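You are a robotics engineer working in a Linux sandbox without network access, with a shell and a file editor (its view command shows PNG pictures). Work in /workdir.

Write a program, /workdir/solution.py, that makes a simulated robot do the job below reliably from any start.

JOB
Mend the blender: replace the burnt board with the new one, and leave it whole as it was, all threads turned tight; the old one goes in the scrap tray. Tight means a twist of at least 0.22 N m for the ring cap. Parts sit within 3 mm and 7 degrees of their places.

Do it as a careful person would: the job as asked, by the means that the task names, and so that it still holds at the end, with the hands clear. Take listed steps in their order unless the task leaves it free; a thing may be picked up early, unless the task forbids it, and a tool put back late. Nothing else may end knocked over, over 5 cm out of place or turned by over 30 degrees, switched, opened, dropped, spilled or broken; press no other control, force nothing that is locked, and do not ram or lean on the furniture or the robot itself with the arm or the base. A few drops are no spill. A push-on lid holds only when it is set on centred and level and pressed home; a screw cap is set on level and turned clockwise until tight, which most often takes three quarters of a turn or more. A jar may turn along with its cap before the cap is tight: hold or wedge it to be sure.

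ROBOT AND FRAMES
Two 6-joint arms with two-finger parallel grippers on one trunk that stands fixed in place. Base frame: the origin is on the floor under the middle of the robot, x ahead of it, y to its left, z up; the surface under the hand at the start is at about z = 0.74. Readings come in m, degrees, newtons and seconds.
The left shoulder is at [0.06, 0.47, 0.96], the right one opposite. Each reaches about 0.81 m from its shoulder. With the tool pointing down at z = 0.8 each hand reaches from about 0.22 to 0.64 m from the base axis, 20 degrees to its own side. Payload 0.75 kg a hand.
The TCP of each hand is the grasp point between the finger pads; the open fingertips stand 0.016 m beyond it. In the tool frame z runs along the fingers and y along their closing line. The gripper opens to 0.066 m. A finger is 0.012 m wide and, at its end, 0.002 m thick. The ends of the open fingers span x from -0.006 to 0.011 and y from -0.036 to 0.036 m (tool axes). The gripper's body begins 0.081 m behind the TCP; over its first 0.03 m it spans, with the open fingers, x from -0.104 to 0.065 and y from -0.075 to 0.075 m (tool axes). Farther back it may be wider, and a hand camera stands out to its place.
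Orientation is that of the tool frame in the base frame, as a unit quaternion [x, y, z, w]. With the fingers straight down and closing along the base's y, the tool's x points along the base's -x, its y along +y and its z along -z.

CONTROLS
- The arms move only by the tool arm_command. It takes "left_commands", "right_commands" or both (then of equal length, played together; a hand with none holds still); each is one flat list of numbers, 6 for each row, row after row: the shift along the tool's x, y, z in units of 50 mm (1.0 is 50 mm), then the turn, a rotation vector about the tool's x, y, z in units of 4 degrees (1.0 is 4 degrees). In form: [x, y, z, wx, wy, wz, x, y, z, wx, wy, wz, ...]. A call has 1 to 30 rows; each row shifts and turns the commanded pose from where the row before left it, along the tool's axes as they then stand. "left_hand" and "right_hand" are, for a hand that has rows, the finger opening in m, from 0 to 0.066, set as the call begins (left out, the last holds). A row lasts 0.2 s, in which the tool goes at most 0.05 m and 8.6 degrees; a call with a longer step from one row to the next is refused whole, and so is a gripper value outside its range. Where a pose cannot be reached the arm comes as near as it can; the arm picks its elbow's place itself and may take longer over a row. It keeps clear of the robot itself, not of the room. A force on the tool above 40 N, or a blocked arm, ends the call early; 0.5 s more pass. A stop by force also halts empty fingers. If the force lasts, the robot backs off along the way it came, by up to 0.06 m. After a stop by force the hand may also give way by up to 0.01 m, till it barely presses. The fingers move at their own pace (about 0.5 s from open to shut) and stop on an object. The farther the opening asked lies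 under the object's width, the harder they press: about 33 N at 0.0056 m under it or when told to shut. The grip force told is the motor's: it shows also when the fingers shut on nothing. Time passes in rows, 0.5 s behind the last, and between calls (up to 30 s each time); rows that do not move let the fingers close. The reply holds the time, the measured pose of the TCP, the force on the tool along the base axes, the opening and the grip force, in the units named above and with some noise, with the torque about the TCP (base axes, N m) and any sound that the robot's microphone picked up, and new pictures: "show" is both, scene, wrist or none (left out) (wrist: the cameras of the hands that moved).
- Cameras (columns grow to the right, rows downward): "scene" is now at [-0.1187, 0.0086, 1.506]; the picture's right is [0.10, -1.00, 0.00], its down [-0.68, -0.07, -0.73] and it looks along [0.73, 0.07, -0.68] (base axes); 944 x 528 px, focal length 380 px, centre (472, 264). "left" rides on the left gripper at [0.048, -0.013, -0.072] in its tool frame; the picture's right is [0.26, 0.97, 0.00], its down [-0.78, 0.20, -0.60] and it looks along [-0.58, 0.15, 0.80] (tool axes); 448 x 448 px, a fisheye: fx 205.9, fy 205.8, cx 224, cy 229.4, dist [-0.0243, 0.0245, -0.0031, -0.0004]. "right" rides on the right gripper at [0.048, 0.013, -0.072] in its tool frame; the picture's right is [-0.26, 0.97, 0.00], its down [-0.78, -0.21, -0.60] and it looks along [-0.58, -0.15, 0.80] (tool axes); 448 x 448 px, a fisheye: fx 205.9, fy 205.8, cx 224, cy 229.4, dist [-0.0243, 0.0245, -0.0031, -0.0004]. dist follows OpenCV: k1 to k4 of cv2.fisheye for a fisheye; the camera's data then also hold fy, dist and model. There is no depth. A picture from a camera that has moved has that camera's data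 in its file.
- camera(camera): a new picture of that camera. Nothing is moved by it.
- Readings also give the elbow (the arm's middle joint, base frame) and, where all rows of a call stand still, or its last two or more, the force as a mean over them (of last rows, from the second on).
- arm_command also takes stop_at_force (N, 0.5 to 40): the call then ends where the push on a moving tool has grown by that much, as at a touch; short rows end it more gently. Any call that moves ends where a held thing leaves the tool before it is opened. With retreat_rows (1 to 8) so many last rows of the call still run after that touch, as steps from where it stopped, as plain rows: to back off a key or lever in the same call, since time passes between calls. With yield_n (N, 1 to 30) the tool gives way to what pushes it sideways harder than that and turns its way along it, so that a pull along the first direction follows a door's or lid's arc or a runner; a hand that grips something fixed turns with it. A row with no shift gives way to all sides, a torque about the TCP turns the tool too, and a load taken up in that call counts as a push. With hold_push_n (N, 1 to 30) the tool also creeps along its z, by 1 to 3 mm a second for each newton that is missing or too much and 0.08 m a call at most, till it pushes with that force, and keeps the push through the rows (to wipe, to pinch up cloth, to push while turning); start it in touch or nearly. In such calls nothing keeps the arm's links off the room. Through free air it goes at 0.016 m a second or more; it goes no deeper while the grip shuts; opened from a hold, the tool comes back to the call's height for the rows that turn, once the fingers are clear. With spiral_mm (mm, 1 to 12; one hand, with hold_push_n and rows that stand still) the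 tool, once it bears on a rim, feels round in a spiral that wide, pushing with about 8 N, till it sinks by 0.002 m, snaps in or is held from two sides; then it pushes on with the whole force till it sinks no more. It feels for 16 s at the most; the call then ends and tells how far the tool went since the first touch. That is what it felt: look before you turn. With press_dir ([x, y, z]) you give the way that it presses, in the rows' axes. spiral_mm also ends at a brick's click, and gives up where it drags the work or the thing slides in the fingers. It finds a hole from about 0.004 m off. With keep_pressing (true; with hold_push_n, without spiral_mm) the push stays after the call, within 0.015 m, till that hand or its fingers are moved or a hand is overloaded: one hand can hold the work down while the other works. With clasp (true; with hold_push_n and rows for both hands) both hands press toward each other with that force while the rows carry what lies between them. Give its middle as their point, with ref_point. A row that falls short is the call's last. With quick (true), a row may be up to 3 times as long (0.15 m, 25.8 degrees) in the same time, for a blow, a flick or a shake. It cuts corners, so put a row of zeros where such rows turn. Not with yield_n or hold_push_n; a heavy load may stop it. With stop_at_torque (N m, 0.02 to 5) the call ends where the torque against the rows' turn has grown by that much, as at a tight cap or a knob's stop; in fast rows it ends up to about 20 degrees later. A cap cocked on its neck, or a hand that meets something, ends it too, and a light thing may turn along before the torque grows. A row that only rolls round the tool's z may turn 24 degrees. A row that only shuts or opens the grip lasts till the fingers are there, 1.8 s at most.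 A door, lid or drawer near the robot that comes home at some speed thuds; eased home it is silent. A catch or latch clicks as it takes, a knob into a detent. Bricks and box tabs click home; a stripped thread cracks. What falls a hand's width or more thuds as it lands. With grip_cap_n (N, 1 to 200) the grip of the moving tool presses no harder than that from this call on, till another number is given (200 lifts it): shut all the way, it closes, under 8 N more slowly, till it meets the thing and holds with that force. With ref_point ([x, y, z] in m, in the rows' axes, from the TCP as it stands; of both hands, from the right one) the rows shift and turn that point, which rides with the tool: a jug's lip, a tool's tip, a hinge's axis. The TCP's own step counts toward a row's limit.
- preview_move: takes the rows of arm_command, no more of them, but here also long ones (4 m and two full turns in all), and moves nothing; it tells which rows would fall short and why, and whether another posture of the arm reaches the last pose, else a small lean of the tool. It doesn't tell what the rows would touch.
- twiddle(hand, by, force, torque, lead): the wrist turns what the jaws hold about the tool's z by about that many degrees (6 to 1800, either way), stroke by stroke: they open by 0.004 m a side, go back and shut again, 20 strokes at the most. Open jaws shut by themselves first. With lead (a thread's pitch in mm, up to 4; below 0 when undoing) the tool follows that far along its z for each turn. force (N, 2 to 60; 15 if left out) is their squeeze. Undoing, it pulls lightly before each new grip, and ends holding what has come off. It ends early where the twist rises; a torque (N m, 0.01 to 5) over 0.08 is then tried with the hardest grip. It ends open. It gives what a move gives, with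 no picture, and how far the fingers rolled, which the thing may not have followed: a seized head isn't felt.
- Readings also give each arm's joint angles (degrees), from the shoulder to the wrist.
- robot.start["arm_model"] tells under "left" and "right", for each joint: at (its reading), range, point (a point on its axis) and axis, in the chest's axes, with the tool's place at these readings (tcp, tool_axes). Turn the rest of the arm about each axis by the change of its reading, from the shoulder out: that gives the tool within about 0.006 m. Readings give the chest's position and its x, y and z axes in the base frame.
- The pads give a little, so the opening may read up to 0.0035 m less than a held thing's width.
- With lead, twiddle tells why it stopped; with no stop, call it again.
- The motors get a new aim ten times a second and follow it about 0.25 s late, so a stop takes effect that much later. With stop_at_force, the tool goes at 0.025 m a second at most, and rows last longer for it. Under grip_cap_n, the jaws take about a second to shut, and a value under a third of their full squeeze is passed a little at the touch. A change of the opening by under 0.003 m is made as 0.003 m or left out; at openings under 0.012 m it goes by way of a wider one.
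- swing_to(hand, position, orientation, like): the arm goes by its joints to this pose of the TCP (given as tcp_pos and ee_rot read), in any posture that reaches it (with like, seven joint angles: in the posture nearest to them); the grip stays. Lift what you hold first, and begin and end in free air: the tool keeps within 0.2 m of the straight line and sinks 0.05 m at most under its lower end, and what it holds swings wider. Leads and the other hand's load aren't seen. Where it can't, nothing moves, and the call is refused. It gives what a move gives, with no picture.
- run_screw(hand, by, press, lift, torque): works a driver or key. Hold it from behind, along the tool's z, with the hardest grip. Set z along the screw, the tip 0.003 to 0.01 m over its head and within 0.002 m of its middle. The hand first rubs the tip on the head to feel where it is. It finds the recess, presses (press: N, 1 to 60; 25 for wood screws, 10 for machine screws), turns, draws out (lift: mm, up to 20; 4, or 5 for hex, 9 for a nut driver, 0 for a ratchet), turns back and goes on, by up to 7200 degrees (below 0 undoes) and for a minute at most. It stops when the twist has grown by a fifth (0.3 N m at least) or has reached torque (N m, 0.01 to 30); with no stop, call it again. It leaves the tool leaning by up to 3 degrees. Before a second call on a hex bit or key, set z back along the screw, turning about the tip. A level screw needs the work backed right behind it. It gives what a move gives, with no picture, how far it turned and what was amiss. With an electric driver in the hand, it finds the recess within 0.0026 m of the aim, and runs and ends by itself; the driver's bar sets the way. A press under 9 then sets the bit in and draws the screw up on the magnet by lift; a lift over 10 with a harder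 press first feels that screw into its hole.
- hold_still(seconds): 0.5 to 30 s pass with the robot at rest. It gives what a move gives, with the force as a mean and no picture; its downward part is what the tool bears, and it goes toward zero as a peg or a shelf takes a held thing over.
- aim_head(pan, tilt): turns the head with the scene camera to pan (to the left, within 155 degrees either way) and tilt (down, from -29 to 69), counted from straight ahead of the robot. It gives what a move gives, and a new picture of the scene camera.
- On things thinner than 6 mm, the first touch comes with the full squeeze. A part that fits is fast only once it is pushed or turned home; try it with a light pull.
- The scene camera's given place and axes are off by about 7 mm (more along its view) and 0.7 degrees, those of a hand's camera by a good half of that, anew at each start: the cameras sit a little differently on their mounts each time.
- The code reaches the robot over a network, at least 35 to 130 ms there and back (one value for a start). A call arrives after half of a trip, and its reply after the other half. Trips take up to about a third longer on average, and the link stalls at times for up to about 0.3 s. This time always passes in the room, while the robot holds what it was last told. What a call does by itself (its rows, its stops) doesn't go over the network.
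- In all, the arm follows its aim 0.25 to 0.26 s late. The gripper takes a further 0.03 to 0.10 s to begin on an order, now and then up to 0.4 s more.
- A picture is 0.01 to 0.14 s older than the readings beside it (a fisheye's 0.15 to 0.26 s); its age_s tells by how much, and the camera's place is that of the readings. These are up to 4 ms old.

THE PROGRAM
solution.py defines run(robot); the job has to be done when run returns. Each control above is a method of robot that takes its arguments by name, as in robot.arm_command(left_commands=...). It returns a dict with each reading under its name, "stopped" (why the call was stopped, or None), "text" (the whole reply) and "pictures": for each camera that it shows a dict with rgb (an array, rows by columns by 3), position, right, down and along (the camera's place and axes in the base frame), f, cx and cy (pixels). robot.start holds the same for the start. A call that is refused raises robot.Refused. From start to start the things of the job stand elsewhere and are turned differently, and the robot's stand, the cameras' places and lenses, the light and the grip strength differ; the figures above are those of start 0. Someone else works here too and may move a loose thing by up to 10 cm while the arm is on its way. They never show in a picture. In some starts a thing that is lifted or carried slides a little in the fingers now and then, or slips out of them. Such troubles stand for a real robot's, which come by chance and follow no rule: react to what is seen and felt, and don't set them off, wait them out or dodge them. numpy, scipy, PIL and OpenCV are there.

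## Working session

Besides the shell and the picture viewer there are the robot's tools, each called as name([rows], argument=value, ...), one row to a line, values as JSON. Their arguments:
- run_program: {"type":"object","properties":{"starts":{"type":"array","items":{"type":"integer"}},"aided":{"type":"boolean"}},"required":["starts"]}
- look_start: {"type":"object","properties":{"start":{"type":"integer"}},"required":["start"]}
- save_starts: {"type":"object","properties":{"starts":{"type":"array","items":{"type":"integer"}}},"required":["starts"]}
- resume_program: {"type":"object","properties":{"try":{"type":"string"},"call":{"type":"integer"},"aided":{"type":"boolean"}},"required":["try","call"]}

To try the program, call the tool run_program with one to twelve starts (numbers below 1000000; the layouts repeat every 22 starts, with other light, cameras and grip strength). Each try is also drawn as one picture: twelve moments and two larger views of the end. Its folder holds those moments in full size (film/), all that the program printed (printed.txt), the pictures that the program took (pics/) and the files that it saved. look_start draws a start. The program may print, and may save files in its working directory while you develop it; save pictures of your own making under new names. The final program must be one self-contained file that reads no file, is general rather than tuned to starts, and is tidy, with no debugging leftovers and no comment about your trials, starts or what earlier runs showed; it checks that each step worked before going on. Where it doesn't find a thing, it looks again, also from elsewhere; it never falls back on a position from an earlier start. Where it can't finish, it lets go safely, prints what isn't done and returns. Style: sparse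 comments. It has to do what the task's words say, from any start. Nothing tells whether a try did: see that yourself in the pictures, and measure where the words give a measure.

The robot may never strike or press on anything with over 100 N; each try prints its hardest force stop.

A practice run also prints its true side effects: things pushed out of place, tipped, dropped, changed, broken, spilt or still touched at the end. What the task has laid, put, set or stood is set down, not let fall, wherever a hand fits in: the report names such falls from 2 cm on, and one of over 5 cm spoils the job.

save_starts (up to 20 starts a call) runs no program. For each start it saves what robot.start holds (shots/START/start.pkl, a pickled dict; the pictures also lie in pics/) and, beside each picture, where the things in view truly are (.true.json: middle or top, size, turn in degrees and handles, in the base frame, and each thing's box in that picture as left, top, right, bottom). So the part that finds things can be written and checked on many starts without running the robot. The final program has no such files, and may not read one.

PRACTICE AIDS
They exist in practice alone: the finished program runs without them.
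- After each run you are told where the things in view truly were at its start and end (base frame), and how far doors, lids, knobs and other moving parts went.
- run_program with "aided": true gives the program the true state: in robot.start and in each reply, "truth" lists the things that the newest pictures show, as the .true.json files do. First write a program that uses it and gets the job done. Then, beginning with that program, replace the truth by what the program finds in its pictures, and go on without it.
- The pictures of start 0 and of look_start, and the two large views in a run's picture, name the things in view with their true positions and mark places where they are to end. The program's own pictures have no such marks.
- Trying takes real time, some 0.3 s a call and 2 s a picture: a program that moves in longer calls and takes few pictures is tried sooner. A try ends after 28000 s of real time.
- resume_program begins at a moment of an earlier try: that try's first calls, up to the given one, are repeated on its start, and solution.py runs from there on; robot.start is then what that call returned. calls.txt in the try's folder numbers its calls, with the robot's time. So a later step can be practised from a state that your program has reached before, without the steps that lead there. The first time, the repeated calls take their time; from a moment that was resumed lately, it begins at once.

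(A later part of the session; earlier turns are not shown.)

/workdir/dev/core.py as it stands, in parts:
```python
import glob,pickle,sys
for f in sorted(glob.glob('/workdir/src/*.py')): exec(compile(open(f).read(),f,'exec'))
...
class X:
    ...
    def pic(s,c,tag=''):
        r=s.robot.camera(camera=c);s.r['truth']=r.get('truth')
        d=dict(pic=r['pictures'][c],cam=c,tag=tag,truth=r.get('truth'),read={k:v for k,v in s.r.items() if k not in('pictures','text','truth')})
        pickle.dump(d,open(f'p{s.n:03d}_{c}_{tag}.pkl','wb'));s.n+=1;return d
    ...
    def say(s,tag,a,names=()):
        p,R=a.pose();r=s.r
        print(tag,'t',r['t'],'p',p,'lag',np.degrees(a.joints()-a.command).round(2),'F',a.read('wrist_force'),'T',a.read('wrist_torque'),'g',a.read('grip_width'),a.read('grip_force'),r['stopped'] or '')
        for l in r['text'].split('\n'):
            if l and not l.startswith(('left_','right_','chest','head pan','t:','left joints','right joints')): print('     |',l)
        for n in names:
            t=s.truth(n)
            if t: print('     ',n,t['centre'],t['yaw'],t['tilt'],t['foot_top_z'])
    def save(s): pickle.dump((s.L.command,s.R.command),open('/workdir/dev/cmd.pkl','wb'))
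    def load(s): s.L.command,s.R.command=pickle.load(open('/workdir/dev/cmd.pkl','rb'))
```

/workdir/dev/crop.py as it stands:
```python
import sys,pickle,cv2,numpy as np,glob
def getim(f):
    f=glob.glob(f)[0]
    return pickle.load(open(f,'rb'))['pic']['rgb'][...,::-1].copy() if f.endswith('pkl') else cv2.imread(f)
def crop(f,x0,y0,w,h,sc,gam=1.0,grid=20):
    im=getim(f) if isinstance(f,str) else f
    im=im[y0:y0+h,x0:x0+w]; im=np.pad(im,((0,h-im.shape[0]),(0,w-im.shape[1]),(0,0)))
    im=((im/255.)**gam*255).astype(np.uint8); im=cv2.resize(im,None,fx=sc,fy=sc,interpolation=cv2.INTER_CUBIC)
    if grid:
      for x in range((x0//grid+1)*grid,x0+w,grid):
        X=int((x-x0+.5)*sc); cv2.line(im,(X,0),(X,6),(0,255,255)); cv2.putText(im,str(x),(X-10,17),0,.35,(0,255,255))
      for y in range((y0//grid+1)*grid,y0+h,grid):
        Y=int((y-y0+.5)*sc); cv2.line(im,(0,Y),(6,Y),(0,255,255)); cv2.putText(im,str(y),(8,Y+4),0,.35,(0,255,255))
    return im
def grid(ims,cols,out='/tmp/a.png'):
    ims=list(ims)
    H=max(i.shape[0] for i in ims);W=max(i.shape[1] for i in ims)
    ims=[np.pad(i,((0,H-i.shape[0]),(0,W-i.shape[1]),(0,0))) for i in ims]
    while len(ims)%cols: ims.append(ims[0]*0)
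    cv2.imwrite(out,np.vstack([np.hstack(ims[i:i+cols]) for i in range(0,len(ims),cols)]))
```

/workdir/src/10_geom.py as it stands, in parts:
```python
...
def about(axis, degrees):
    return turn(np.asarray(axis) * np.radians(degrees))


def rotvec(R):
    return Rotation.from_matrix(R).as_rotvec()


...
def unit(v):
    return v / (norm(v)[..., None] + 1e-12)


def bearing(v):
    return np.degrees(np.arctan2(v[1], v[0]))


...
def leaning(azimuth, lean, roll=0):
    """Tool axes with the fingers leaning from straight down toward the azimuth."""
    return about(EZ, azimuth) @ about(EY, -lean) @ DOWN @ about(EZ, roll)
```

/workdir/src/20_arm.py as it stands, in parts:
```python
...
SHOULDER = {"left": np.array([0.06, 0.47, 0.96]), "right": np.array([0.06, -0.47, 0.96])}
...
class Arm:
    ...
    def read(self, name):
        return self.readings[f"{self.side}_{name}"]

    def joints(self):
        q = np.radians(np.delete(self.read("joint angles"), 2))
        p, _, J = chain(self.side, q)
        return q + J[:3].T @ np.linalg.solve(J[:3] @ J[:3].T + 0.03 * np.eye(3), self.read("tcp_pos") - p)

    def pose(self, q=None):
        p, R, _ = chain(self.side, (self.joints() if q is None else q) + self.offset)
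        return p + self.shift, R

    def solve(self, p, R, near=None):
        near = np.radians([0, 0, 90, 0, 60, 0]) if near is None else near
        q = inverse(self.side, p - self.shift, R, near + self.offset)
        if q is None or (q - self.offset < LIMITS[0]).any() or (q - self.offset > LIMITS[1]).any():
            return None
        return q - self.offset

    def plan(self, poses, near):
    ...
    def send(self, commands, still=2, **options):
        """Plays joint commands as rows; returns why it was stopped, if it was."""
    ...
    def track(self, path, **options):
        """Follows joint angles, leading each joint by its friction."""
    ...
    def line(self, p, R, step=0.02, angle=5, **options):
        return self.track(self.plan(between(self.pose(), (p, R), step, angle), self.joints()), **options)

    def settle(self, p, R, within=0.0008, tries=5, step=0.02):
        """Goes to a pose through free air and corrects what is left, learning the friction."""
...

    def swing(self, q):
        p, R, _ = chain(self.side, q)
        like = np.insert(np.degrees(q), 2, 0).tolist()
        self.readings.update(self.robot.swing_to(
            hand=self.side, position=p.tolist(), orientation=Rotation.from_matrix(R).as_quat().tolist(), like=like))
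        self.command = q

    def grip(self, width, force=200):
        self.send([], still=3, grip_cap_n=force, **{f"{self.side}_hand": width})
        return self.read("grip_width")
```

View /tmp/a.png

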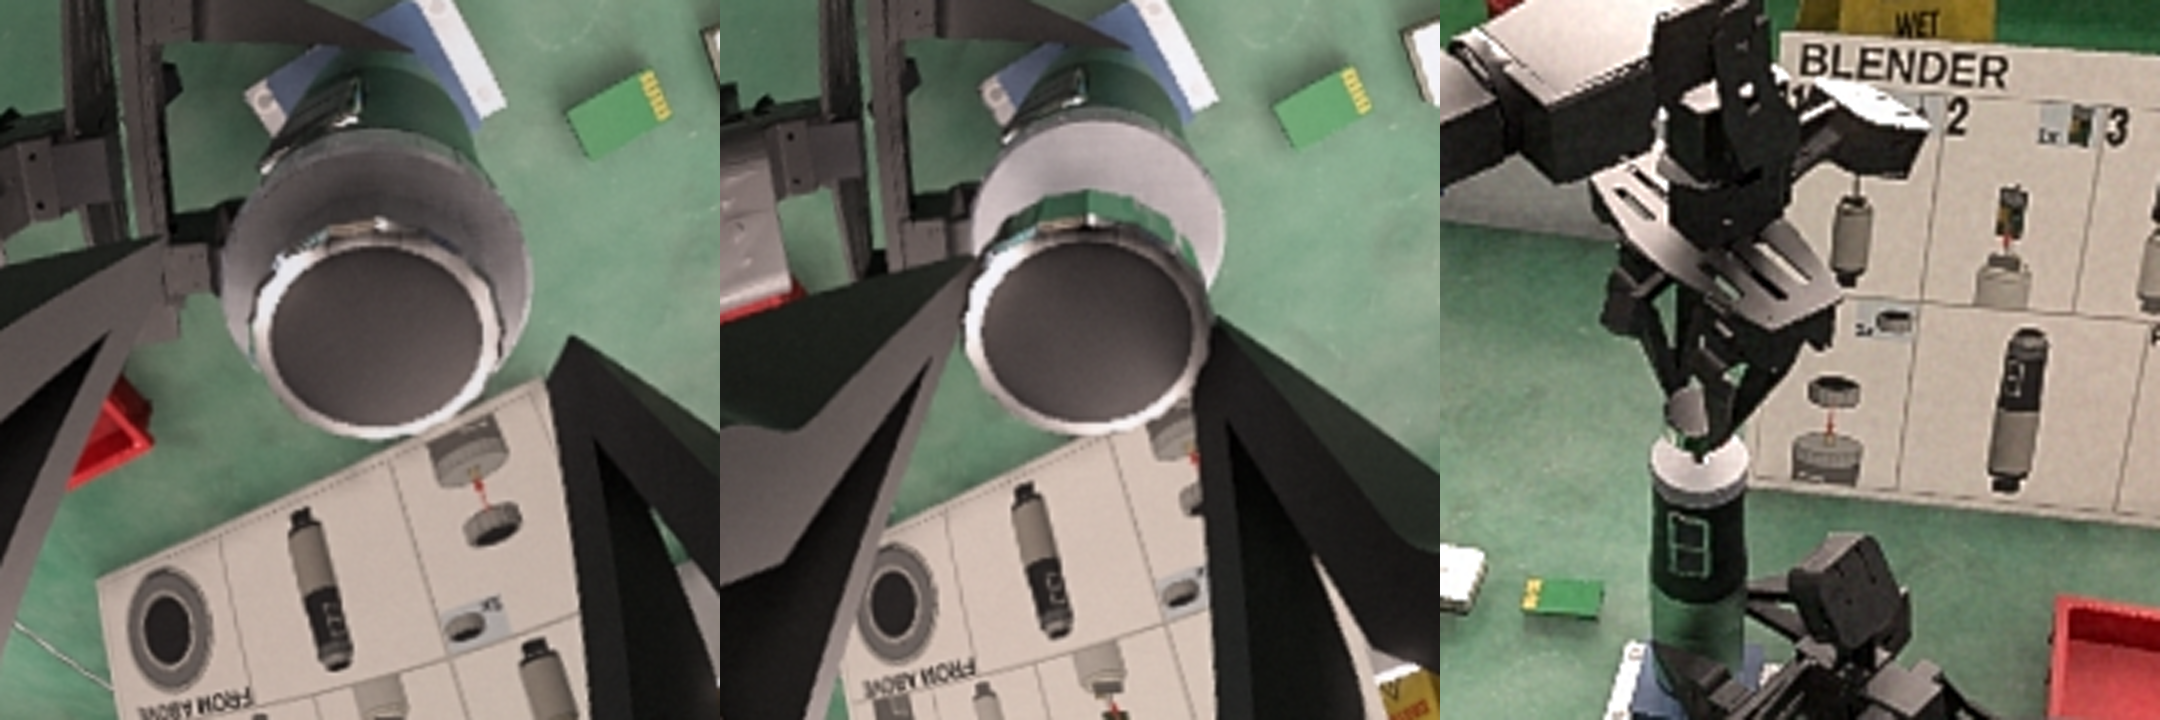

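```bash
cd /workdir; cat > solution.py <<'E'
import sys; sys.path.insert(0,'/workdir/dev')
from core import *
N=('top knob','ring cap','handle shell','blender body')
def run(robot):
    x=X(robot);B=np.array([.42,.12,0]);L,R=x.L,x.R;x.load()
    R.shift[:]=[0,0,-.004];L.shift[:]=[.0005,0,-.002]
    p,Q=R.pose();R.line(p-EZ*.003,Q);x.say('R down',R)
    Q=leaning(-44,0);K=-Q[:,0]*.0036;T=np.array([.33,.22,0])
    L.line(B+K+[0,0,1.02],Q);L.line(T+K+[0,0,1.0],Q,.03);L.settle(T+K+[0,0,.775],Q,step=.03)
    q=L.joints()
    for z in np.arange(.765,.750,-.002):
        L.track([L.solve(T+K+[0,0,z],Q,q)]);x.say('down %.3f'%z,L)
    x.pic('left','set');x.say('',L,N[:1]);L.grip(.066);L.line(T+K+[0,0,.80],Q);x.pic('left','set');x.say('',L,N[:1])
    L.line(T+K+[0,0,1.0],Q,.03)
    Q=leaning(-44,0,-60);K=-Q[:,0]*.0036
    L.settle(B+K+[0,0,1.0],Q);x.pic('left','ring')
    L.settle(B+K+[0,0,.9585],Q);x.pic('left','ring');x.say('at',L,N)
    L.grip(0,200);x.say('grip',L)
    p=L.pose()[0]-K;q=L.joints()
    for i in range(1,13):
        Q1=about(EZ,10*i)@Q;q=L.solve(p-Q1[:,0]*.0036,Q1,q);L.track([q])
        if i%2==0: x.pic('scene')
        x.say('turn %d'%(10*i),L,N[1:2] if i%2==0 else ())
    x.pic('left','turned');x.say('',L,N);x.save()
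E
```

```text
(no output)
```

resume_program(try="013_start6", call=41, aided=true)

```text
start 6: the program crashed; ended at 63 s after 4 calls; force stops 1, the hardest at 42 N; side effects: rw body is still touched; rw knob is still touched; rw shell is still touched; picture: runs/014_start6/film.png
truly, at the start (base frame, m): new board middle [0.481, 0.225, 0.744], turned 4.0 degrees; handle shell middle [0.42, 0.12, 0.903], turned -90.0 degrees; ring cap middle [0.42, 0.12, 0.947], turned -90.0 degrees; top knob middle [0.42, 0.12, 0.96], turned -90.0 degrees; scrap tray top [0.46, -0.18, 0.744], turned -90.0 degrees; blender body middle [0.42, 0.12, 0.854], turned -90.0 degrees; scrap tray middle [0.46, -0.18, 0.757], turned -90.0 degrees; board block middle [0.48, 0.32, 0.748], turned -90.0 degrees
truly, at the end (base frame, m): new board middle [0.481, 0.225, 0.744], turned 4.0 degrees; handle shell middle [0.43, 0.117, 0.904], turned -90.0 degrees; ring cap middle [0.434, 0.116, 0.947], turned -90.0 degrees; top knob middle [0.34, 0.209, 0.78], turned -90.0 degrees; scrap tray top [0.46, -0.18, 0.744], turned -90.0 degrees; blender body middle [0.427, 0.118, 0.855], turned -90.0 degrees; board block middle [0.48, 0.32, 0.748], turned -90.0 degrees; scrap tray middle [0.46, -0.18, 0.757], turned -90.0 degrees; leaflet middle [0.72, -0.077, 0.873], turned -86.0 degrees
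R down t 56.5 p [0.4186 0.1178 0.8173] lag [ 0.11  0.3   0.33 -0.11  0.19  0.06] F [-9.5, -12.4, 8.2] T [0.07, 0.02, 0.0] g 0.0552 28.9 
Traceback (most recent call last):
  File "solution.py", line 9, in run
    L.line(B+K+[0,0,1.02],Q);L.line(T+K+[0,0,1.0],Q,.03);L.settle(T+K+[0,0,.775],Q,step=.03)
                                                         ~~~~~~~~^^^^^^^^^^^^^^^^^^^^^^^^^^^
  File "/workdir/src/20_arm.py", line 137, in settle
    raise Trouble(f"the {self.side} arm met something on its way")
core.Trouble: the left arm met something on its way
```

```bash
cd /workdir; cut -c1-170 runs/014_start6/printed.txt | head -32; cd dev;  python - <<'E'
from crop import *
r='../runs/014_start6/'
grid([crop(r+f,100,80,240,240,3,grid=0) for f in('p001*','p002*','p003*')],3)
E
```

```text
R down t 56.5 p [0.4186 0.1178 0.8173] lag [ 0.11  0.3   0.33 -0.11  0.19  0.06] F [-9.5, -12.4, 8.2] T [0.07, 0.02, 0.0] g 0.0552 28.9 
Traceback (most recent call last):
  File "solution.py", line 9, in run
    L.line(B+K+[0,0,1.02],Q);L.line(T+K+[0,0,1.0],Q,.03);L.settle(T+K+[0,0,.775],Q,step=.03)
                                                         ~~~~~~~~^^^^^^^^^^^^^^^^^^^^^^^^^^^
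  File "/workdir/src/20_arm.py", line 137, in settle
    raise Trouble(f"the {self.side} arm met something on its way")
core.Trouble: the left arm met something on its wayTraceback (most recent call last):
  File "<stdin>", line 3, in <module>
  File "/workdir/dev/crop.py", line 6, in crop
    im=getim(f) if isinstance(f,str) else f
       ~~~~~^^^
  File "/workdir/dev/crop.py", line 3, in getim
    f=glob.glob(f)[0]
      ~~~~~~~~~~~~^^^
IndexError: list index out of range
```

View /tmp/a.png

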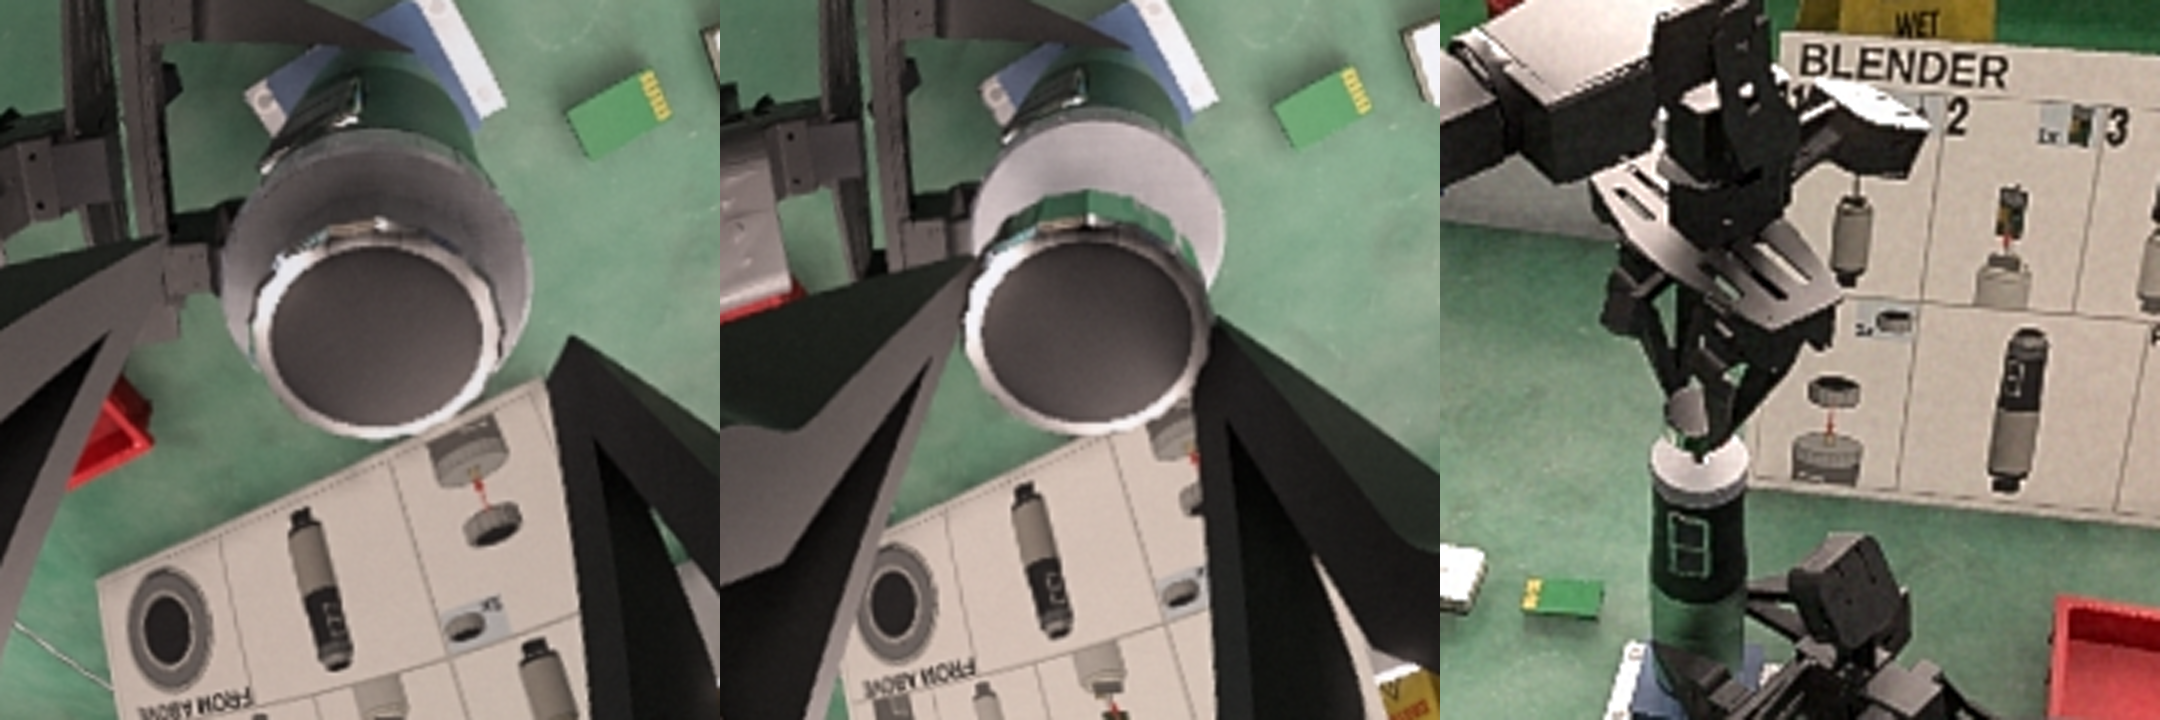

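```bash
cd /workdir; sed -i 's/T=np.array(\[.33,.22,0\])/T=np.array([.30,.30,0])/' solution.py; python - <<'E'
import pickle,numpy as np
# command state belongs to the end of try 013
print(np.degrees(pickle.load(open('/workdir/dev/cmd.pkl','rb'))))
E
cp dev/cmd.pkl dev/cmd013.pkl
```

```text
[[ 4.42022761e+01  3.05592446e+01  5.57242573e+01 -8.50692044e-02
   9.28063212e+01  1.54890451e-01]
 [ 5.85137514e+01  5.41160859e+01  7.92473438e+01  2.03514588e-01
  -3.70337072e+01 -6.00000000e-02]]
```

resume_program(try="013_start6", call=41, aided=true)

```text
start 6: the program crashed; ended at 125 s after 50 calls; force stops 0; side effects: rw body is still touched; rw cap is still touched; picture: runs/015_start6/film.png
truly, at the start (base frame, m): new board middle [0.481, 0.225, 0.744], turned 4.0 degrees; handle shell middle [0.42, 0.12, 0.903], turned -90.0 degrees; ring cap middle [0.42, 0.12, 0.947], turned -90.0 degrees; top knob middle [0.42, 0.12, 0.96], turned -90.0 degrees; scrap tray top [0.46, -0.18, 0.744], turned -90.0 degrees; blender body middle [0.42, 0.12, 0.854], turned -90.0 degrees; scrap tray middle [0.46, -0.18, 0.757], turned -90.0 degrees; board block middle [0.48, 0.32, 0.748], turned -90.0 degrees
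truly, at the end (base frame, m): new board middle [0.481, 0.225, 0.744], turned 4.0 degrees; handle shell middle [0.416, 0.129, 0.904], turned -86.0 degrees; ring cap middle [0.415, 0.132, 0.948], turned 17.0 degrees; top knob middle [0.31, 0.29, 0.746], turned -90.0 degrees; scrap tray top [0.46, -0.18, 0.744], turned -90.0 degrees; blender body middle [0.417, 0.126, 0.855], turned -90.0 degrees; board block middle [0.48, 0.32, 0.748], turned -90.0 degrees; scrap tray middle [0.46, -0.18, 0.757], turned -90.0 degrees; leaflet middle [0.72, -0.077, 0.873], turned -86.0 degrees
.02] g 0.0495 28.7 
turn 10 t 108.1 p [0.4235 0.1215 0.954 ] lag [ 0.32 -1.51  2.81  0.42 -2.96 -1.39] F [-3.2, 2.4, 4.8] T [-0.13, -0.15, -0.37] g 0.0486 26.5 
turn 20 t 109.7 p [0.4213 0.1198 0.9544] lag [ 0.58 -1.67  3.01  0.84 -3.24 -1.27] F [-5.5, 2.5, 2.5] T [-0.25, -0.17, -0.31] g 0.0483 24.6 
      ring cap [0.429, 0.125, 0.948] -81.0 3 [0.94, 0.955]
turn 30 t 111.4 p [0.4198 0.1201 0.9536] lag [ 0.63 -1.81  3.4   0.95 -3.53 -0.66] F [-11.0, 3.7, -0.6] T [-0.06, -0.18, -0.12] g 0.048 24.7 
turn 40 t 113.0 p [0.4189 0.1191 0.9529] lag [ 0.75 -1.84  3.59  1.03 -3.96 -0.57] F [-9.8, 3.7, 0.4] T [-0.41, -0.26, -0.16] g 0.0465 27.0 
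      ring cap [0.426, 0.129, 0.948] -56.0 3 [0.94, 0.955]
turn 50 t 114.7 p [0.4187 0.1183 0.9525] lag [ 0.8  -1.79  3.59  1.05 -4.25 -0.79] F [-7.3, 1.2, -0.1] T [-0.44, -0.42, -0.19] g 0.0459 25.4 
turn 60 t 116.3 p [0.4189 0.1177 0.9521] lag [ 0.82 -1.44  3.07  1.03 -3.97 -1.82] F [1.1, -7.8, 4.2] T [-0.06, -0.11, -0.42] g 0.0453 24.0 
      ring cap [0.423, 0.131, 0.948] -35.0 3 [0.94, 0.956]
turn 70 t 118.0 p [0.4193 0.1161 0.9519] lag [ 0.83 -1.58  3.37  1.15 -4.87 -2.16] F [0.7, -6.1, -0.1] T [-0.53, -0.49, -0.51] g 0.0441 26.7 
turn 80 t 119.6 p [0.4194 0.1169 0.9522] lag [ 0.75 -1.58  3.3   1.04 -4.8  -0.71] F [-1.8, -5.1, -0.5] T [-0.33, -0.62, -0.11] g 0.0441 26.0 
      ring cap [0.418, 0.132, 0.948] -14.0 4 [0.94, 0.956]
turn 90 t 121.3 p [0.4206 0.1172 0.9521] lag [ 0.72 -1.55  3.28  0.65 -5.06 -0.87] F [2.3, -7.6, 0.4] T [-0.3, -0.59, -0.1] g 0.0441 26.5 
turn 100 t 122.9 p [0.4222 0.118  0.9523] lag [ 0.54 -1.35  2.89  0.45 -4.83 -0.63] F [1.8, -5.2, -0.2] T [-0.23, -0.53, -0.09] g 0.0441 26.2 
      ring cap [0.416, 0.132, 0.948] 6.0 4 [0.94, 0.956]
turn 110 t 124.6 p [0.424  0.1192 0.9519] lag [ 0.32 -1.33  2.95  0.23 -5.08 -0.3 ] F [5.1, -6.5, -1.0] T [-0.24, -0.53, -0.08] g 0.0441 26.0 
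Traceback (most recent call last):
  File "solution.py", line 21, in run
    Q1=about(EZ,10*i)@Q;q=L.solve(p-Q1[:,0]*.0036,Q1,q);L.track([q])
                                                        ~~~~~~~^^^^^
  File "/workdir/src/20_arm.py", line 120, in track
    moving = np.sign(q - at) * (abs(q - at) > 6e-4)
                     ~~^~~~
TypeError: unsupported operand type(s) for -: 'NoneType' and 'float'
```

```bash
cd /workdir; cp dev/cmd.pkl dev/cmd015.pkl; cut -c1-170 runs/015_start6/printed.txt | head -32; cd dev;  python - <<'E'
from crop import *
r='../runs/015_start6/'
grid([crop(r+f,100,80,240,240,3,grid=0) for f in('p001*','p002*','p003*')],3)
E
```

```text
R down t 56.5 p [0.4186 0.1178 0.8173] lag [ 0.12  0.31  0.31 -0.11  0.2   0.16] F [-9.7, -12.7, 8.3] T [0.06, 0.02, 0.0] g 0.0552 28.9 
down 0.765 t 71.0 p [0.307  0.2922 0.7641] lag [ 0.24  1.18  0.3   0.67 -3.58 -0.25] F [1.3, -0.9, 3.4] T [0.12, 0.21, 0.03] g 0.0369 28.7 
down 0.763 t 72.4 p [0.3107 0.2923 0.7632] lag [ 0.24  1.19  0.73  1.06 -3.42 -0.35] F [-5.9, 3.8, 1.7] T [-0.15, -0.17, 0.08] g 0.0369 29.3 
down 0.761 t 73.8 p [0.3098 0.2934 0.7605] lag [ 0.06  1.19  0.16  0.76 -3.72 -0.55] F [0.8, -1.0, 2.1] T [-0.08, -0.21, -0.03] g 0.0369 29.0 
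down 0.759 t 75.2 p [0.3088 0.2917 0.7593] lag [ 0.04  1.02  0.17  0.94 -3.63 -1.05] F [1.1, 0.2, 4.6] T [-0.03, -0.08, -0.01] g 0.0369 28.8 
down 0.757 t 76.6 p [0.311  0.2895 0.7587] lag [ 0.38  0.85 -0.01  1.26 -3.93 -0.05] F [-1.8, -0.5, 8.5] T [-0.37, -0.11, 0.12] g 0.0369 29.0 
down 0.755 t 78.0 p [0.3126 0.2888 0.7586] lag [ 0.48  0.58 -0.18  1.37 -3.74 -0.35] F [-3.2, -0.8, 13.3] T [-0.39, -0.04, 0.1] g 0.0369 29.6 
down 0.753 t 79.4 p [0.3127 0.2888 0.7584] lag [ 0.45  0.18 -0.04  1.46 -3.69 -0.55] F [-1.3, -1.2, 16.7] T [0.03, -0.08, 0.02] g 0.0369 28.4 
down 0.751 t 80.8 p [0.3127 0.2887 0.7581] lag [ 0.46 -0.17  0.01  1.46 -3.47 -0.65] F [-4.8, 1.8, 24.1] T [0.05, 0.06, 0.0] g 0.0369 28.9 
 t 80.8 p [0.3127 0.2887 0.7581] lag [ 0.46 -0.17  0.01  1.46 -3.47 -0.65] F [-4.8, 1.8, 24.1] T [0.05, 0.06, 0.0] g 0.0369 28.9 
      top knob [0.31, 0.29, 0.746] -90.0 0 [0.74, 0.753]
 t 85.5 p [0.3099 0.2951 0.7993] lag [ 0.05  2.65  1.45  0.66 -4.17 -0.55] F [0.4, -0.9, -6.3] T [-0.15, -0.14, 0.04] g 0.066 0.0 
      top knob [0.31, 0.29, 0.746] -90.0 0 [0.74, 0.753]
at t 105.0 p [0.4231 0.1214 0.9539] lag [ 0.08 -1.55  3.7   0.3  -3.43  0.08] F [-10.4, 8.9, -2.2] T [-0.17, -0.09, 0.01] g 0.066 0.0 
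      top knob [0.31, 0.29, 0.746] -90.0 0 [0.74, 0.753]
      ring cap [0.426, 0.13, 0.948] -90.0 3 [0.94, 0.956]
      handle shell [0.424, 0.127, 0.904] -90.0 3 [0.865, 0.944]
      blender body [0.423, 0.125, 0.855] -90.0 3 [0.745, 0.966]
grip t 106.5 p [0.4243 0.1235 0.9544] lag [-0.09 -1.48  3.49  0.07 -3.02 -0.02] F [-5.5, 7.5, 0.4] T [-0.11, 0.0, -0.02] g 0.0495 28.7 
turn 10 t 108.1 p [0.4235 0.1215 0.954 ] lag [ 0.32 -1.51  2.81  0.42 -2.96 -1.39] F [-3.2, 2.4, 4.8] T [-0.13, -0.15, -0.37] g 0.0486 26.5 
turn 20 t 109.7 p [0.4213 0.1198 0.9544] lag [ 0.58 -1.67  3.01  0.84 -3.24 -1.27] F [-5.5, 2.5, 2.5] T [-0.25, -0.17, -0.31] g 0.0483 24.6 
      ring cap [0.429, 0.125, 0.948] -81.0 3 [0.94, 0.955]
turn 30 t 111.4 p [0.4198 0.1201 0.9536] lag [ 0.63 -1.81  3.4   0.95 -3.53 -0.66] F [-11.0, 3.7, -0.6] T [-0.06, -0.18, -0.12] g 0.048 24.7 
turn 40 t 113.0 p [0.4189 0.1191 0.9529] lag [ 0.75 -1.84  3.59  1.03 -3.96 -0.57] F [-9.8, 3.7, 0.4] T [-0.41, -0.26, -0.16] g 0.0465 27.0 
      ring cap [0.426, 0.129, 0.948] -56.0 3 [0.94, 0.955]
turn 50 t 114.7 p [0.4187 0.1183 0.9525] lag [ 0.8  -1.79  3.59  1.05 -4.25 -0.79] F [-7.3, 1.2, -0.1] T [-0.44, -0.42, -0.19] g 0.0459 25.4 
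turn 60 t 116.3 p [0.4189 0.1177 0.9521] lag [ 0.82 -1.44  3.07  1.03 -3.97 -1.82] F [1.1, -7.8, 4.2] T [-0.06, -0.11, -0.42] g 0.0453 24.0 
      ring cap [0.423, 0.131, 0.948] -35.0 3 [0.94, 0.956]
turn 70 t 118.0 p [0.4193 0.1161 0.9519] lag [ 0.83 -1.58  3.37  1.15 -4.87 -2.16] F [0.7, -6.1, -0.1] T [-0.53, -0.49, -0.51] g 0.0441 26.7 
turn 80 t 119.6 p [0.4194 0.1169 0.9522] lag [ 0.75 -1.58  3.3   1.04 -4.8  -0.71] F [-1.8, -5.1, -0.5] T [-0.33, -0.62, -0.11] g 0.0441 26.0 
      ring cap [0.418, 0.132, 0.948] -14.0 4 [0.94, 0.956]
turn 90 t 121.3 p [0.4206 0.1172 0.9521] lag [ 0.72 -1.55  3.28  0.65 -5.06 -0.87] F [2.3, -7.6, 0.4] T [-0.3, -0.59, -0.1] g 0.0441 26.5 
```

View /tmp/a.png

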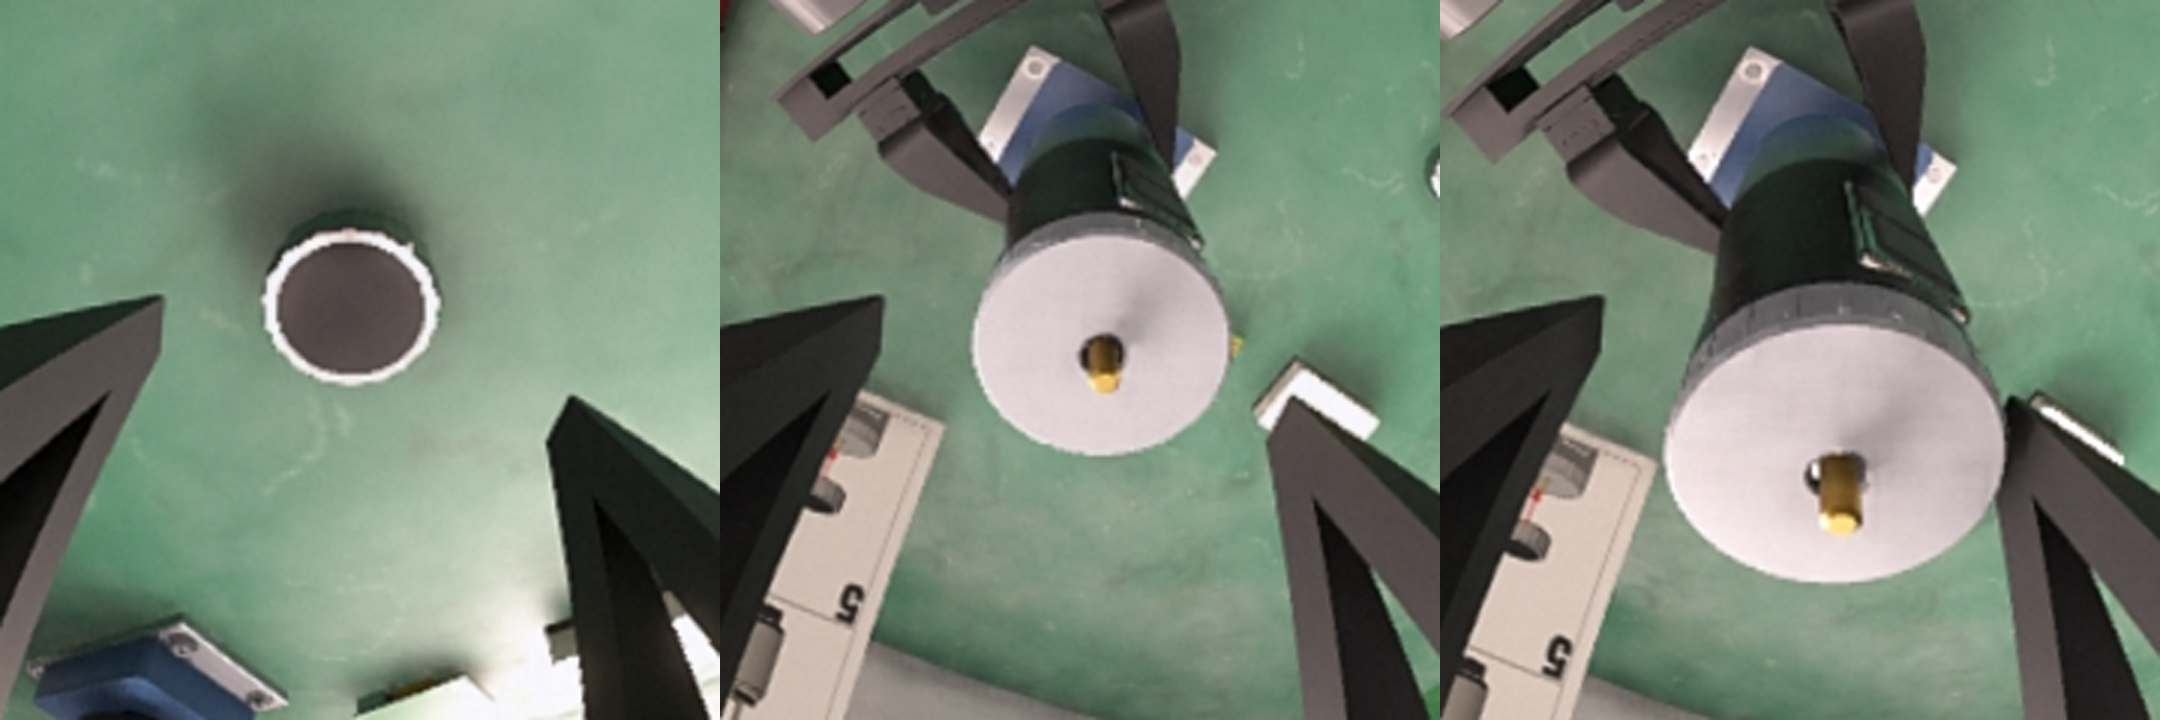

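```bash
cd /workdir; cat > solution.py <<'E'
import sys; sys.path.insert(0,'/workdir/dev')
from core import *
def run(robot):
    x=X(robot);L,R=x.L,x.R;Q=leaning(-44,0)
    R.swing(R.solve(np.array([.3,-.4,1.1]),DOWN))
    A=np.array([.42,.12,1.02]);T=np.array([.3,.3,1.0]);U=np.array([.3,.3,.8])
    for step in(.03,.01):
        L.swing(L.solve(A,Q));x.say('swing',L)
        for P in(T,U,T,A):
            L.line(P,Q,step);x.say('line',L)
    L.swing(L.solve(T,Q))
    for rows in([0,0,.6,0,0,0]*6,[0,0,-.6,0,0,0]*6,[0,0,0,0,.5,0,0,0,.6,0,0,0,0,0,0,0,-.5,0],[0,0,0,0,.5,0,0,0,-.6,0,0,0,0,0,0,0,-.5,0]):
        r=robot.arm_command(left_commands=rows+[0]*12);x.r.update(r);x.say('raw',L);print(np.degrees(rotvec(Q.T@L.pose()[1])))
    print(robot.preview_move(left_commands=[0,0,.5,0,0,0]))
E
```

```text
(no output)
```

run_program(starts=[6], aided=true)

```text
start 6: the program ran to its end; ended at 48 s after 17 calls; force stops 0; side effects: none; picture: runs/016_start6/film.png
truly, at the start (base frame, m): new board middle [0.481, 0.225, 0.744], turned 4.0 degrees; handle shell middle [0.42, 0.12, 0.903], turned -90.0 degrees; ring cap middle [0.42, 0.12, 0.947], turned -90.0 degrees; top knob middle [0.42, 0.12, 0.96], turned -90.0 degrees; scrap tray top [0.46, -0.18, 0.744], turned -90.0 degrees; blender body middle [0.42, 0.12, 0.854], turned -90.0 degrees; scrap tray middle [0.46, -0.18, 0.757], turned -90.0 degrees; board block middle [0.48, 0.32, 0.748], turned -90.0 degrees
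truly, at the end (base frame, m): new board middle [0.481, 0.225, 0.744], turned 4.0 degrees; handle shell middle [0.42, 0.12, 0.903], turned -90.0 degrees; ring cap middle [0.42, 0.12, 0.947], turned -90.0 degrees; top knob middle [0.42, 0.12, 0.96], turned -90.0 degrees; scrap tray top [0.46, -0.18, 0.744], turned -90.0 degrees; blender body middle [0.42, 0.12, 0.854], turned -90.0 degrees; board block middle [0.48, 0.32, 0.748], turned -90.0 degrees; scrap tray middle [0.46, -0.18, 0.757], turned -90.0 degrees
2] g 0.066 0.0 
swing t 15.3 p [0.4198 0.1217 1.0132] lag [-0.08  0.5   0.47 -0.09  0.12 -0.19] F [-10.3, 11.2, -6.5] T [-0.19, -0.17, 0.0] g 0.066 0.1 
line t 21.1 p [0.3005 0.2992 1.0025] lag [ 0.15  1.87 -0.26 -0.02  0.41 -0.06] F [6.0, -5.0, 1.6] T [0.17, 0.05, 0.0] g 0.066 0.1 
line t 26.9 p [0.3021 0.3001 0.8017] lag [-0.1  -0.17  0.06  0.14  0.04 -0.05] F [2.1, -0.4, 3.4] T [0.12, 0.17, -0.03] g 0.066 0.1 
line t 32.6 p [0.2993 0.3    1.0039] lag [ 0.21  1.44  0.55 -0.22 -0.1   0.33] F [1.1, -0.8, -3.7] T [-0.1, -0.22, -0.04] g 0.066 0.1 
line t 38.4 p [0.4185 0.1194 1.0188] lag [ 0.06  0.51  0.35 -0.25  0.29 -0.14] F [-9.8, 11.0, -5.3] T [-0.08, -0.17, -0.03] g 0.066 0.0 
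raw t 42.6 p [0.3014 0.2997 0.8207] lag [ -0.07  19.08  17.7   -0.08 -36.57   0.09] F [1.3, -1.1, 4.4] T [0.12, 0.17, -0.02] g 0.066 0.1 
[-0.0218  0.2124 -0.0974]
raw t 44.8 p [0.299  0.3008 0.9879] lag [-0.01  1.76  0.61 -0.   -0.16 -0.01] F [1.3, -0.4, -5.5] T [-0.13, -0.16, 0.01] g 0.066 0.0 
[ 0.3331  2.1847 -0.0016]
raw t 46.4 p [0.299  0.2999 0.9652] lag [ 0.31  2.4   4.47 -0.28 -5.84  0.39] F [3.2, -3.1, 3.4] T [0.14, 0.17, -0.01] g 0.066 0.0 
[-0.1166  1.0529  0.0183]
raw t 48.0 p [0.2984 0.3007 0.9903] lag [ 0.2   1.58  0.32 -0.19  0.34  0.19] F [3.1, -1.6, -2.0] T [0.15, 0.15, 0.0] g 0.066 0.1 
[0.1429 2.2388 0.0533]
{'stopped': None, 'text': 'every row is in reach', 'every row is in reach': '', 'truth': [{'name': 'new board', 'centre': [0.481, 0.225, 0.744], 'size': [0.03, 0.01, 0.052], 'yaw': 4.0, 'tilt': 86, 'foot_top_z': [0.737, 0.751]}, {'name': 'handle shell', 'centre': [0.42, 0.12, 0.903], 'size': [0.056, 0.055, 0.075], 'yaw': -90.0, 'tilt': 0, 'foot_top_z': [0.866, 0.941]}, {'name': 'ring cap', 'centre': [0.42, 0.12, 0.947], 'size': [0.05, 0.05, 0.012], 'yaw': -90.0, 'tilt': 0, 'foot_top_z': [0.941, 0.953]}, {'name': 'top knob', 'centre': [0.42, 0.12, 0.96], 'size': [0.038, 0.038, 0.013], 'yaw': -90.0, 'tilt': 0, 'foot_top_z': [0.954, 0.967]}, {'name': 'scrap tray', 'top': [0.46, -0.18, 0.744], 'size': [0.15, 0.11], 'yaw': -90.0}, {'name': 'blender body', 'centre': [0.42, 0.12, 0.854], 'size': [0.057, 0.057, 0.217], 'yaw': -90.0, 'tilt': 0, 'foot_top_z': [0.746, 0.963]}, {'name': 'board block', 'centre': [0.48, 0.32, 0.748], 'size': [0.07, 0.044, 0.017], 'yaw': -90.0, 'tilt': 0, 'foot_top_z': [0.74, 0.757]}, {'name': 'scrap tray', 'centre': [0.46, -0.18, 0.757], 'size': [0.16, 0.12, 0.035], 'yaw': -90.0, 'tilt': 0, 'foot_top_z': [0.74, 0.775]}], 'pictures':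 {}}
```

```bash
cd /workdir; cut -c1-130 runs/016_start6/printed.txt | head -8
```

```text
swing t 3.1 p [0.4166 0.1216 1.0136] lag [0.14 0.16 0.96 0.01 0.24 0.11] F [-10.0, 8.5, -2.8] T [0.13, 0.19, 0.01] g 0.066 0.0 
line t 6.1 p [0.3017 0.3007 1.003 ] lag [-0.04  1.68 -0.17 -0.01  0.2  -0.16] F [6.5, -5.0, 1.7] T [0.09, 0.22, 0.02] g 0.066 0.1 
line t 8.9 p [0.2994 0.2996 0.7997] lag [-0.12 -0.04  0.49  0.16 -0.47 -0.56] F [2.1, 0.0, 3.5] T [0.17, 0.12, -0.05] g 0.066 0.1 
line t 11.5 p [0.2978 0.2995 1.0025] lag [ 0.2   1.3   0.97  0.14 -0.42  0.07] F [0.2, -0.3, -5.9] T [-0.15, -0.12, 0.02] g 0.066 
line t 14.5 p [0.4205 0.1225 1.0182] lag [-0.35 -0.05  1.43  0.07 -0.59 -0.44] F [-10.4, 10.6, -4.4] T [-0.19, -0.15, -0.02] g 0.0
swing t 15.3 p [0.4198 0.1217 1.0132] lag [-0.08  0.5   0.47 -0.09  0.12 -0.19] F [-10.3, 11.2, -6.5] T [-0.19, -0.17, 0.0] g 0.06
line t 21.1 p [0.3005 0.2992 1.0025] lag [ 0.15  1.87 -0.26 -0.02  0.41 -0.06] F [6.0, -5.0, 1.6] T [0.17, 0.05, 0.0] g 0.066 0.1 
line t 26.9 p [0.3021 0.3001 0.8017] lag [-0.1  -0.17  0.06  0.14  0.04 -0.05] F [2.1, -0.4, 3.4] T [0.12, 0.17, -0.03] g 0.066 0.
```

```bash
cd /workdir; tail -2 runs/013_start6/calls.txt; python - <<'E'
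s=open('dev/core.py').read()
s=s[:s.index('    def save(s)')]+'''    def key(s): return (tuple(s.r['left_joint angles']),tuple(s.r['right_joint angles']))
    def save(s,tag=''):
        f='/workdir/dev/cmds.pkl';d=pickle.load(open(f,'rb')) if os.path.exists(f) else []
        d.append((np.r_[s.L.joints(),s.R.joints()],[(a.command,a.lag) for a in(s.L,s.R)]));pickle.dump(d[-200:],open(f,'wb'));print('SAVE',tag,'t',s.r['t'])
    def load(s):
        d=pickle.load(open('/workdir/dev/cmds.pkl','rb'))[::-1];q=np.r_[s.L.joints(),s.R.joints()];e=min(d,key=lambda e:abs(e[0]-q).max());print('LOAD',np.degrees(abs(e[0]-q).max()))
        for a,(c,l) in zip((s.L,s.R),e[1]): a.command,a.lag=c,l
'''
open('dev/core.py','w').write(s.replace('import glob,','import os,glob,'))
s=open('src/20_arm.py').read()
s=s.replace('''    def swing(self, q):''','''    def relax(self, **options):
        """Puts the command where no joint creeps."""
        self.send([self.joints() - self.lag.mean(0)], **options)

    def swing(self, q):''')
open('src/20_arm.py','w').write(s)
E
cat > solution.py <<'E'
import sys; sys.path.insert(0,'/workdir/dev')
from core import *
N=('top knob','ring cap','handle shell','blender body')
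def run(robot):
    x=X(robot);B=np.array([.42,.12,0]);L,R=x.L,x.R
    R.shift[:]=[0,0,-.004];L.shift[:]=[.0005,0,-.002]
    R.swing(R.solve(np.array([.3,-.4,1.1]),DOWN));L.swing(L.solve(np.array([.3,.4,1.1]),DOWN));robot.aim_head(pan=12,tilt=52)
    u=unit((B-SHOULDER['right'])*[1,1,0]);QR=leaning(bearing(u),80);G=B+[0,0,.818]
    R.swing(R.solve(G-.09*u+[0,0,.04],QR));R.settle(G-.05*u,QR);R.settle(G-.005*u,QR);R.relax();R.grip(0,40);x.say('held',R)
    Q=leaning(-44,0);K=-Q[:,0]*.0036;T=np.array([.30,.30,0])
    L.swing(L.solve(B+K+[0,0,1.02],Q));L.settle(B+K+[0,0,.99],Q);L.settle(B+K+[0,0,.971],Q);L.relax();L.grip(0,40)
    L.line(B+K+[0,0,1.0],Q,.003);x.say('pulled',L);x.pic('scene');x.say('R',R,N)
    R.grip(.066);R.line(G-.07*u,QR);R.relax();x.pic('scene');x.say('R off',R,N)
    L.line(T+K+[0,0,1.0],Q,.03);L.settle(T+K+[0,0,.775],Q,step=.03)
    L.line(T+K+[0,0,.756],Q,.003);x.say('set',L);L.grip(.066);L.line(T+K+[0,0,1.0],Q,.03)
    Q=leaning(-44,0,60);K=-Q[:,0]*.0036
    L.settle(B+K+[0,0,1.0],Q);x.pic('left','ring');x.pic('right','ring')
    L.settle(B+K+[0,0,.9585],Q);L.relax();x.pic('left','ring');x.say('at',L,N);x.save('at ring')
    for k in range(5):
        L.grip(0,200);x.say('grip',L)
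        p=L.pose()[0]-K;q=L.joints()
        for i in range(1,5):
            Qs=[about(EZ,30*(i-1)+a)@Q for a in(6,12,18,24,30)];L.track(L.plan([(p-Q1[:,0]*.0036,Q1) for Q1 in Qs],L.joints()))
            x.pic('scene');x.say('turn %d'%(30*i),L,N[1:3:1 if i==4 else 2])
        L.grip(.066);x.pic('right','turned');L.line(p+K,Q);L.settle(B+K+[0,0,.9585+.0005*k],Q);L.relax();x.pic('left','turned');x.say('',L,N[1:]);x.save('stroke')
E
```

```text
54 68.0 s camera
55 68.1 s camera
```

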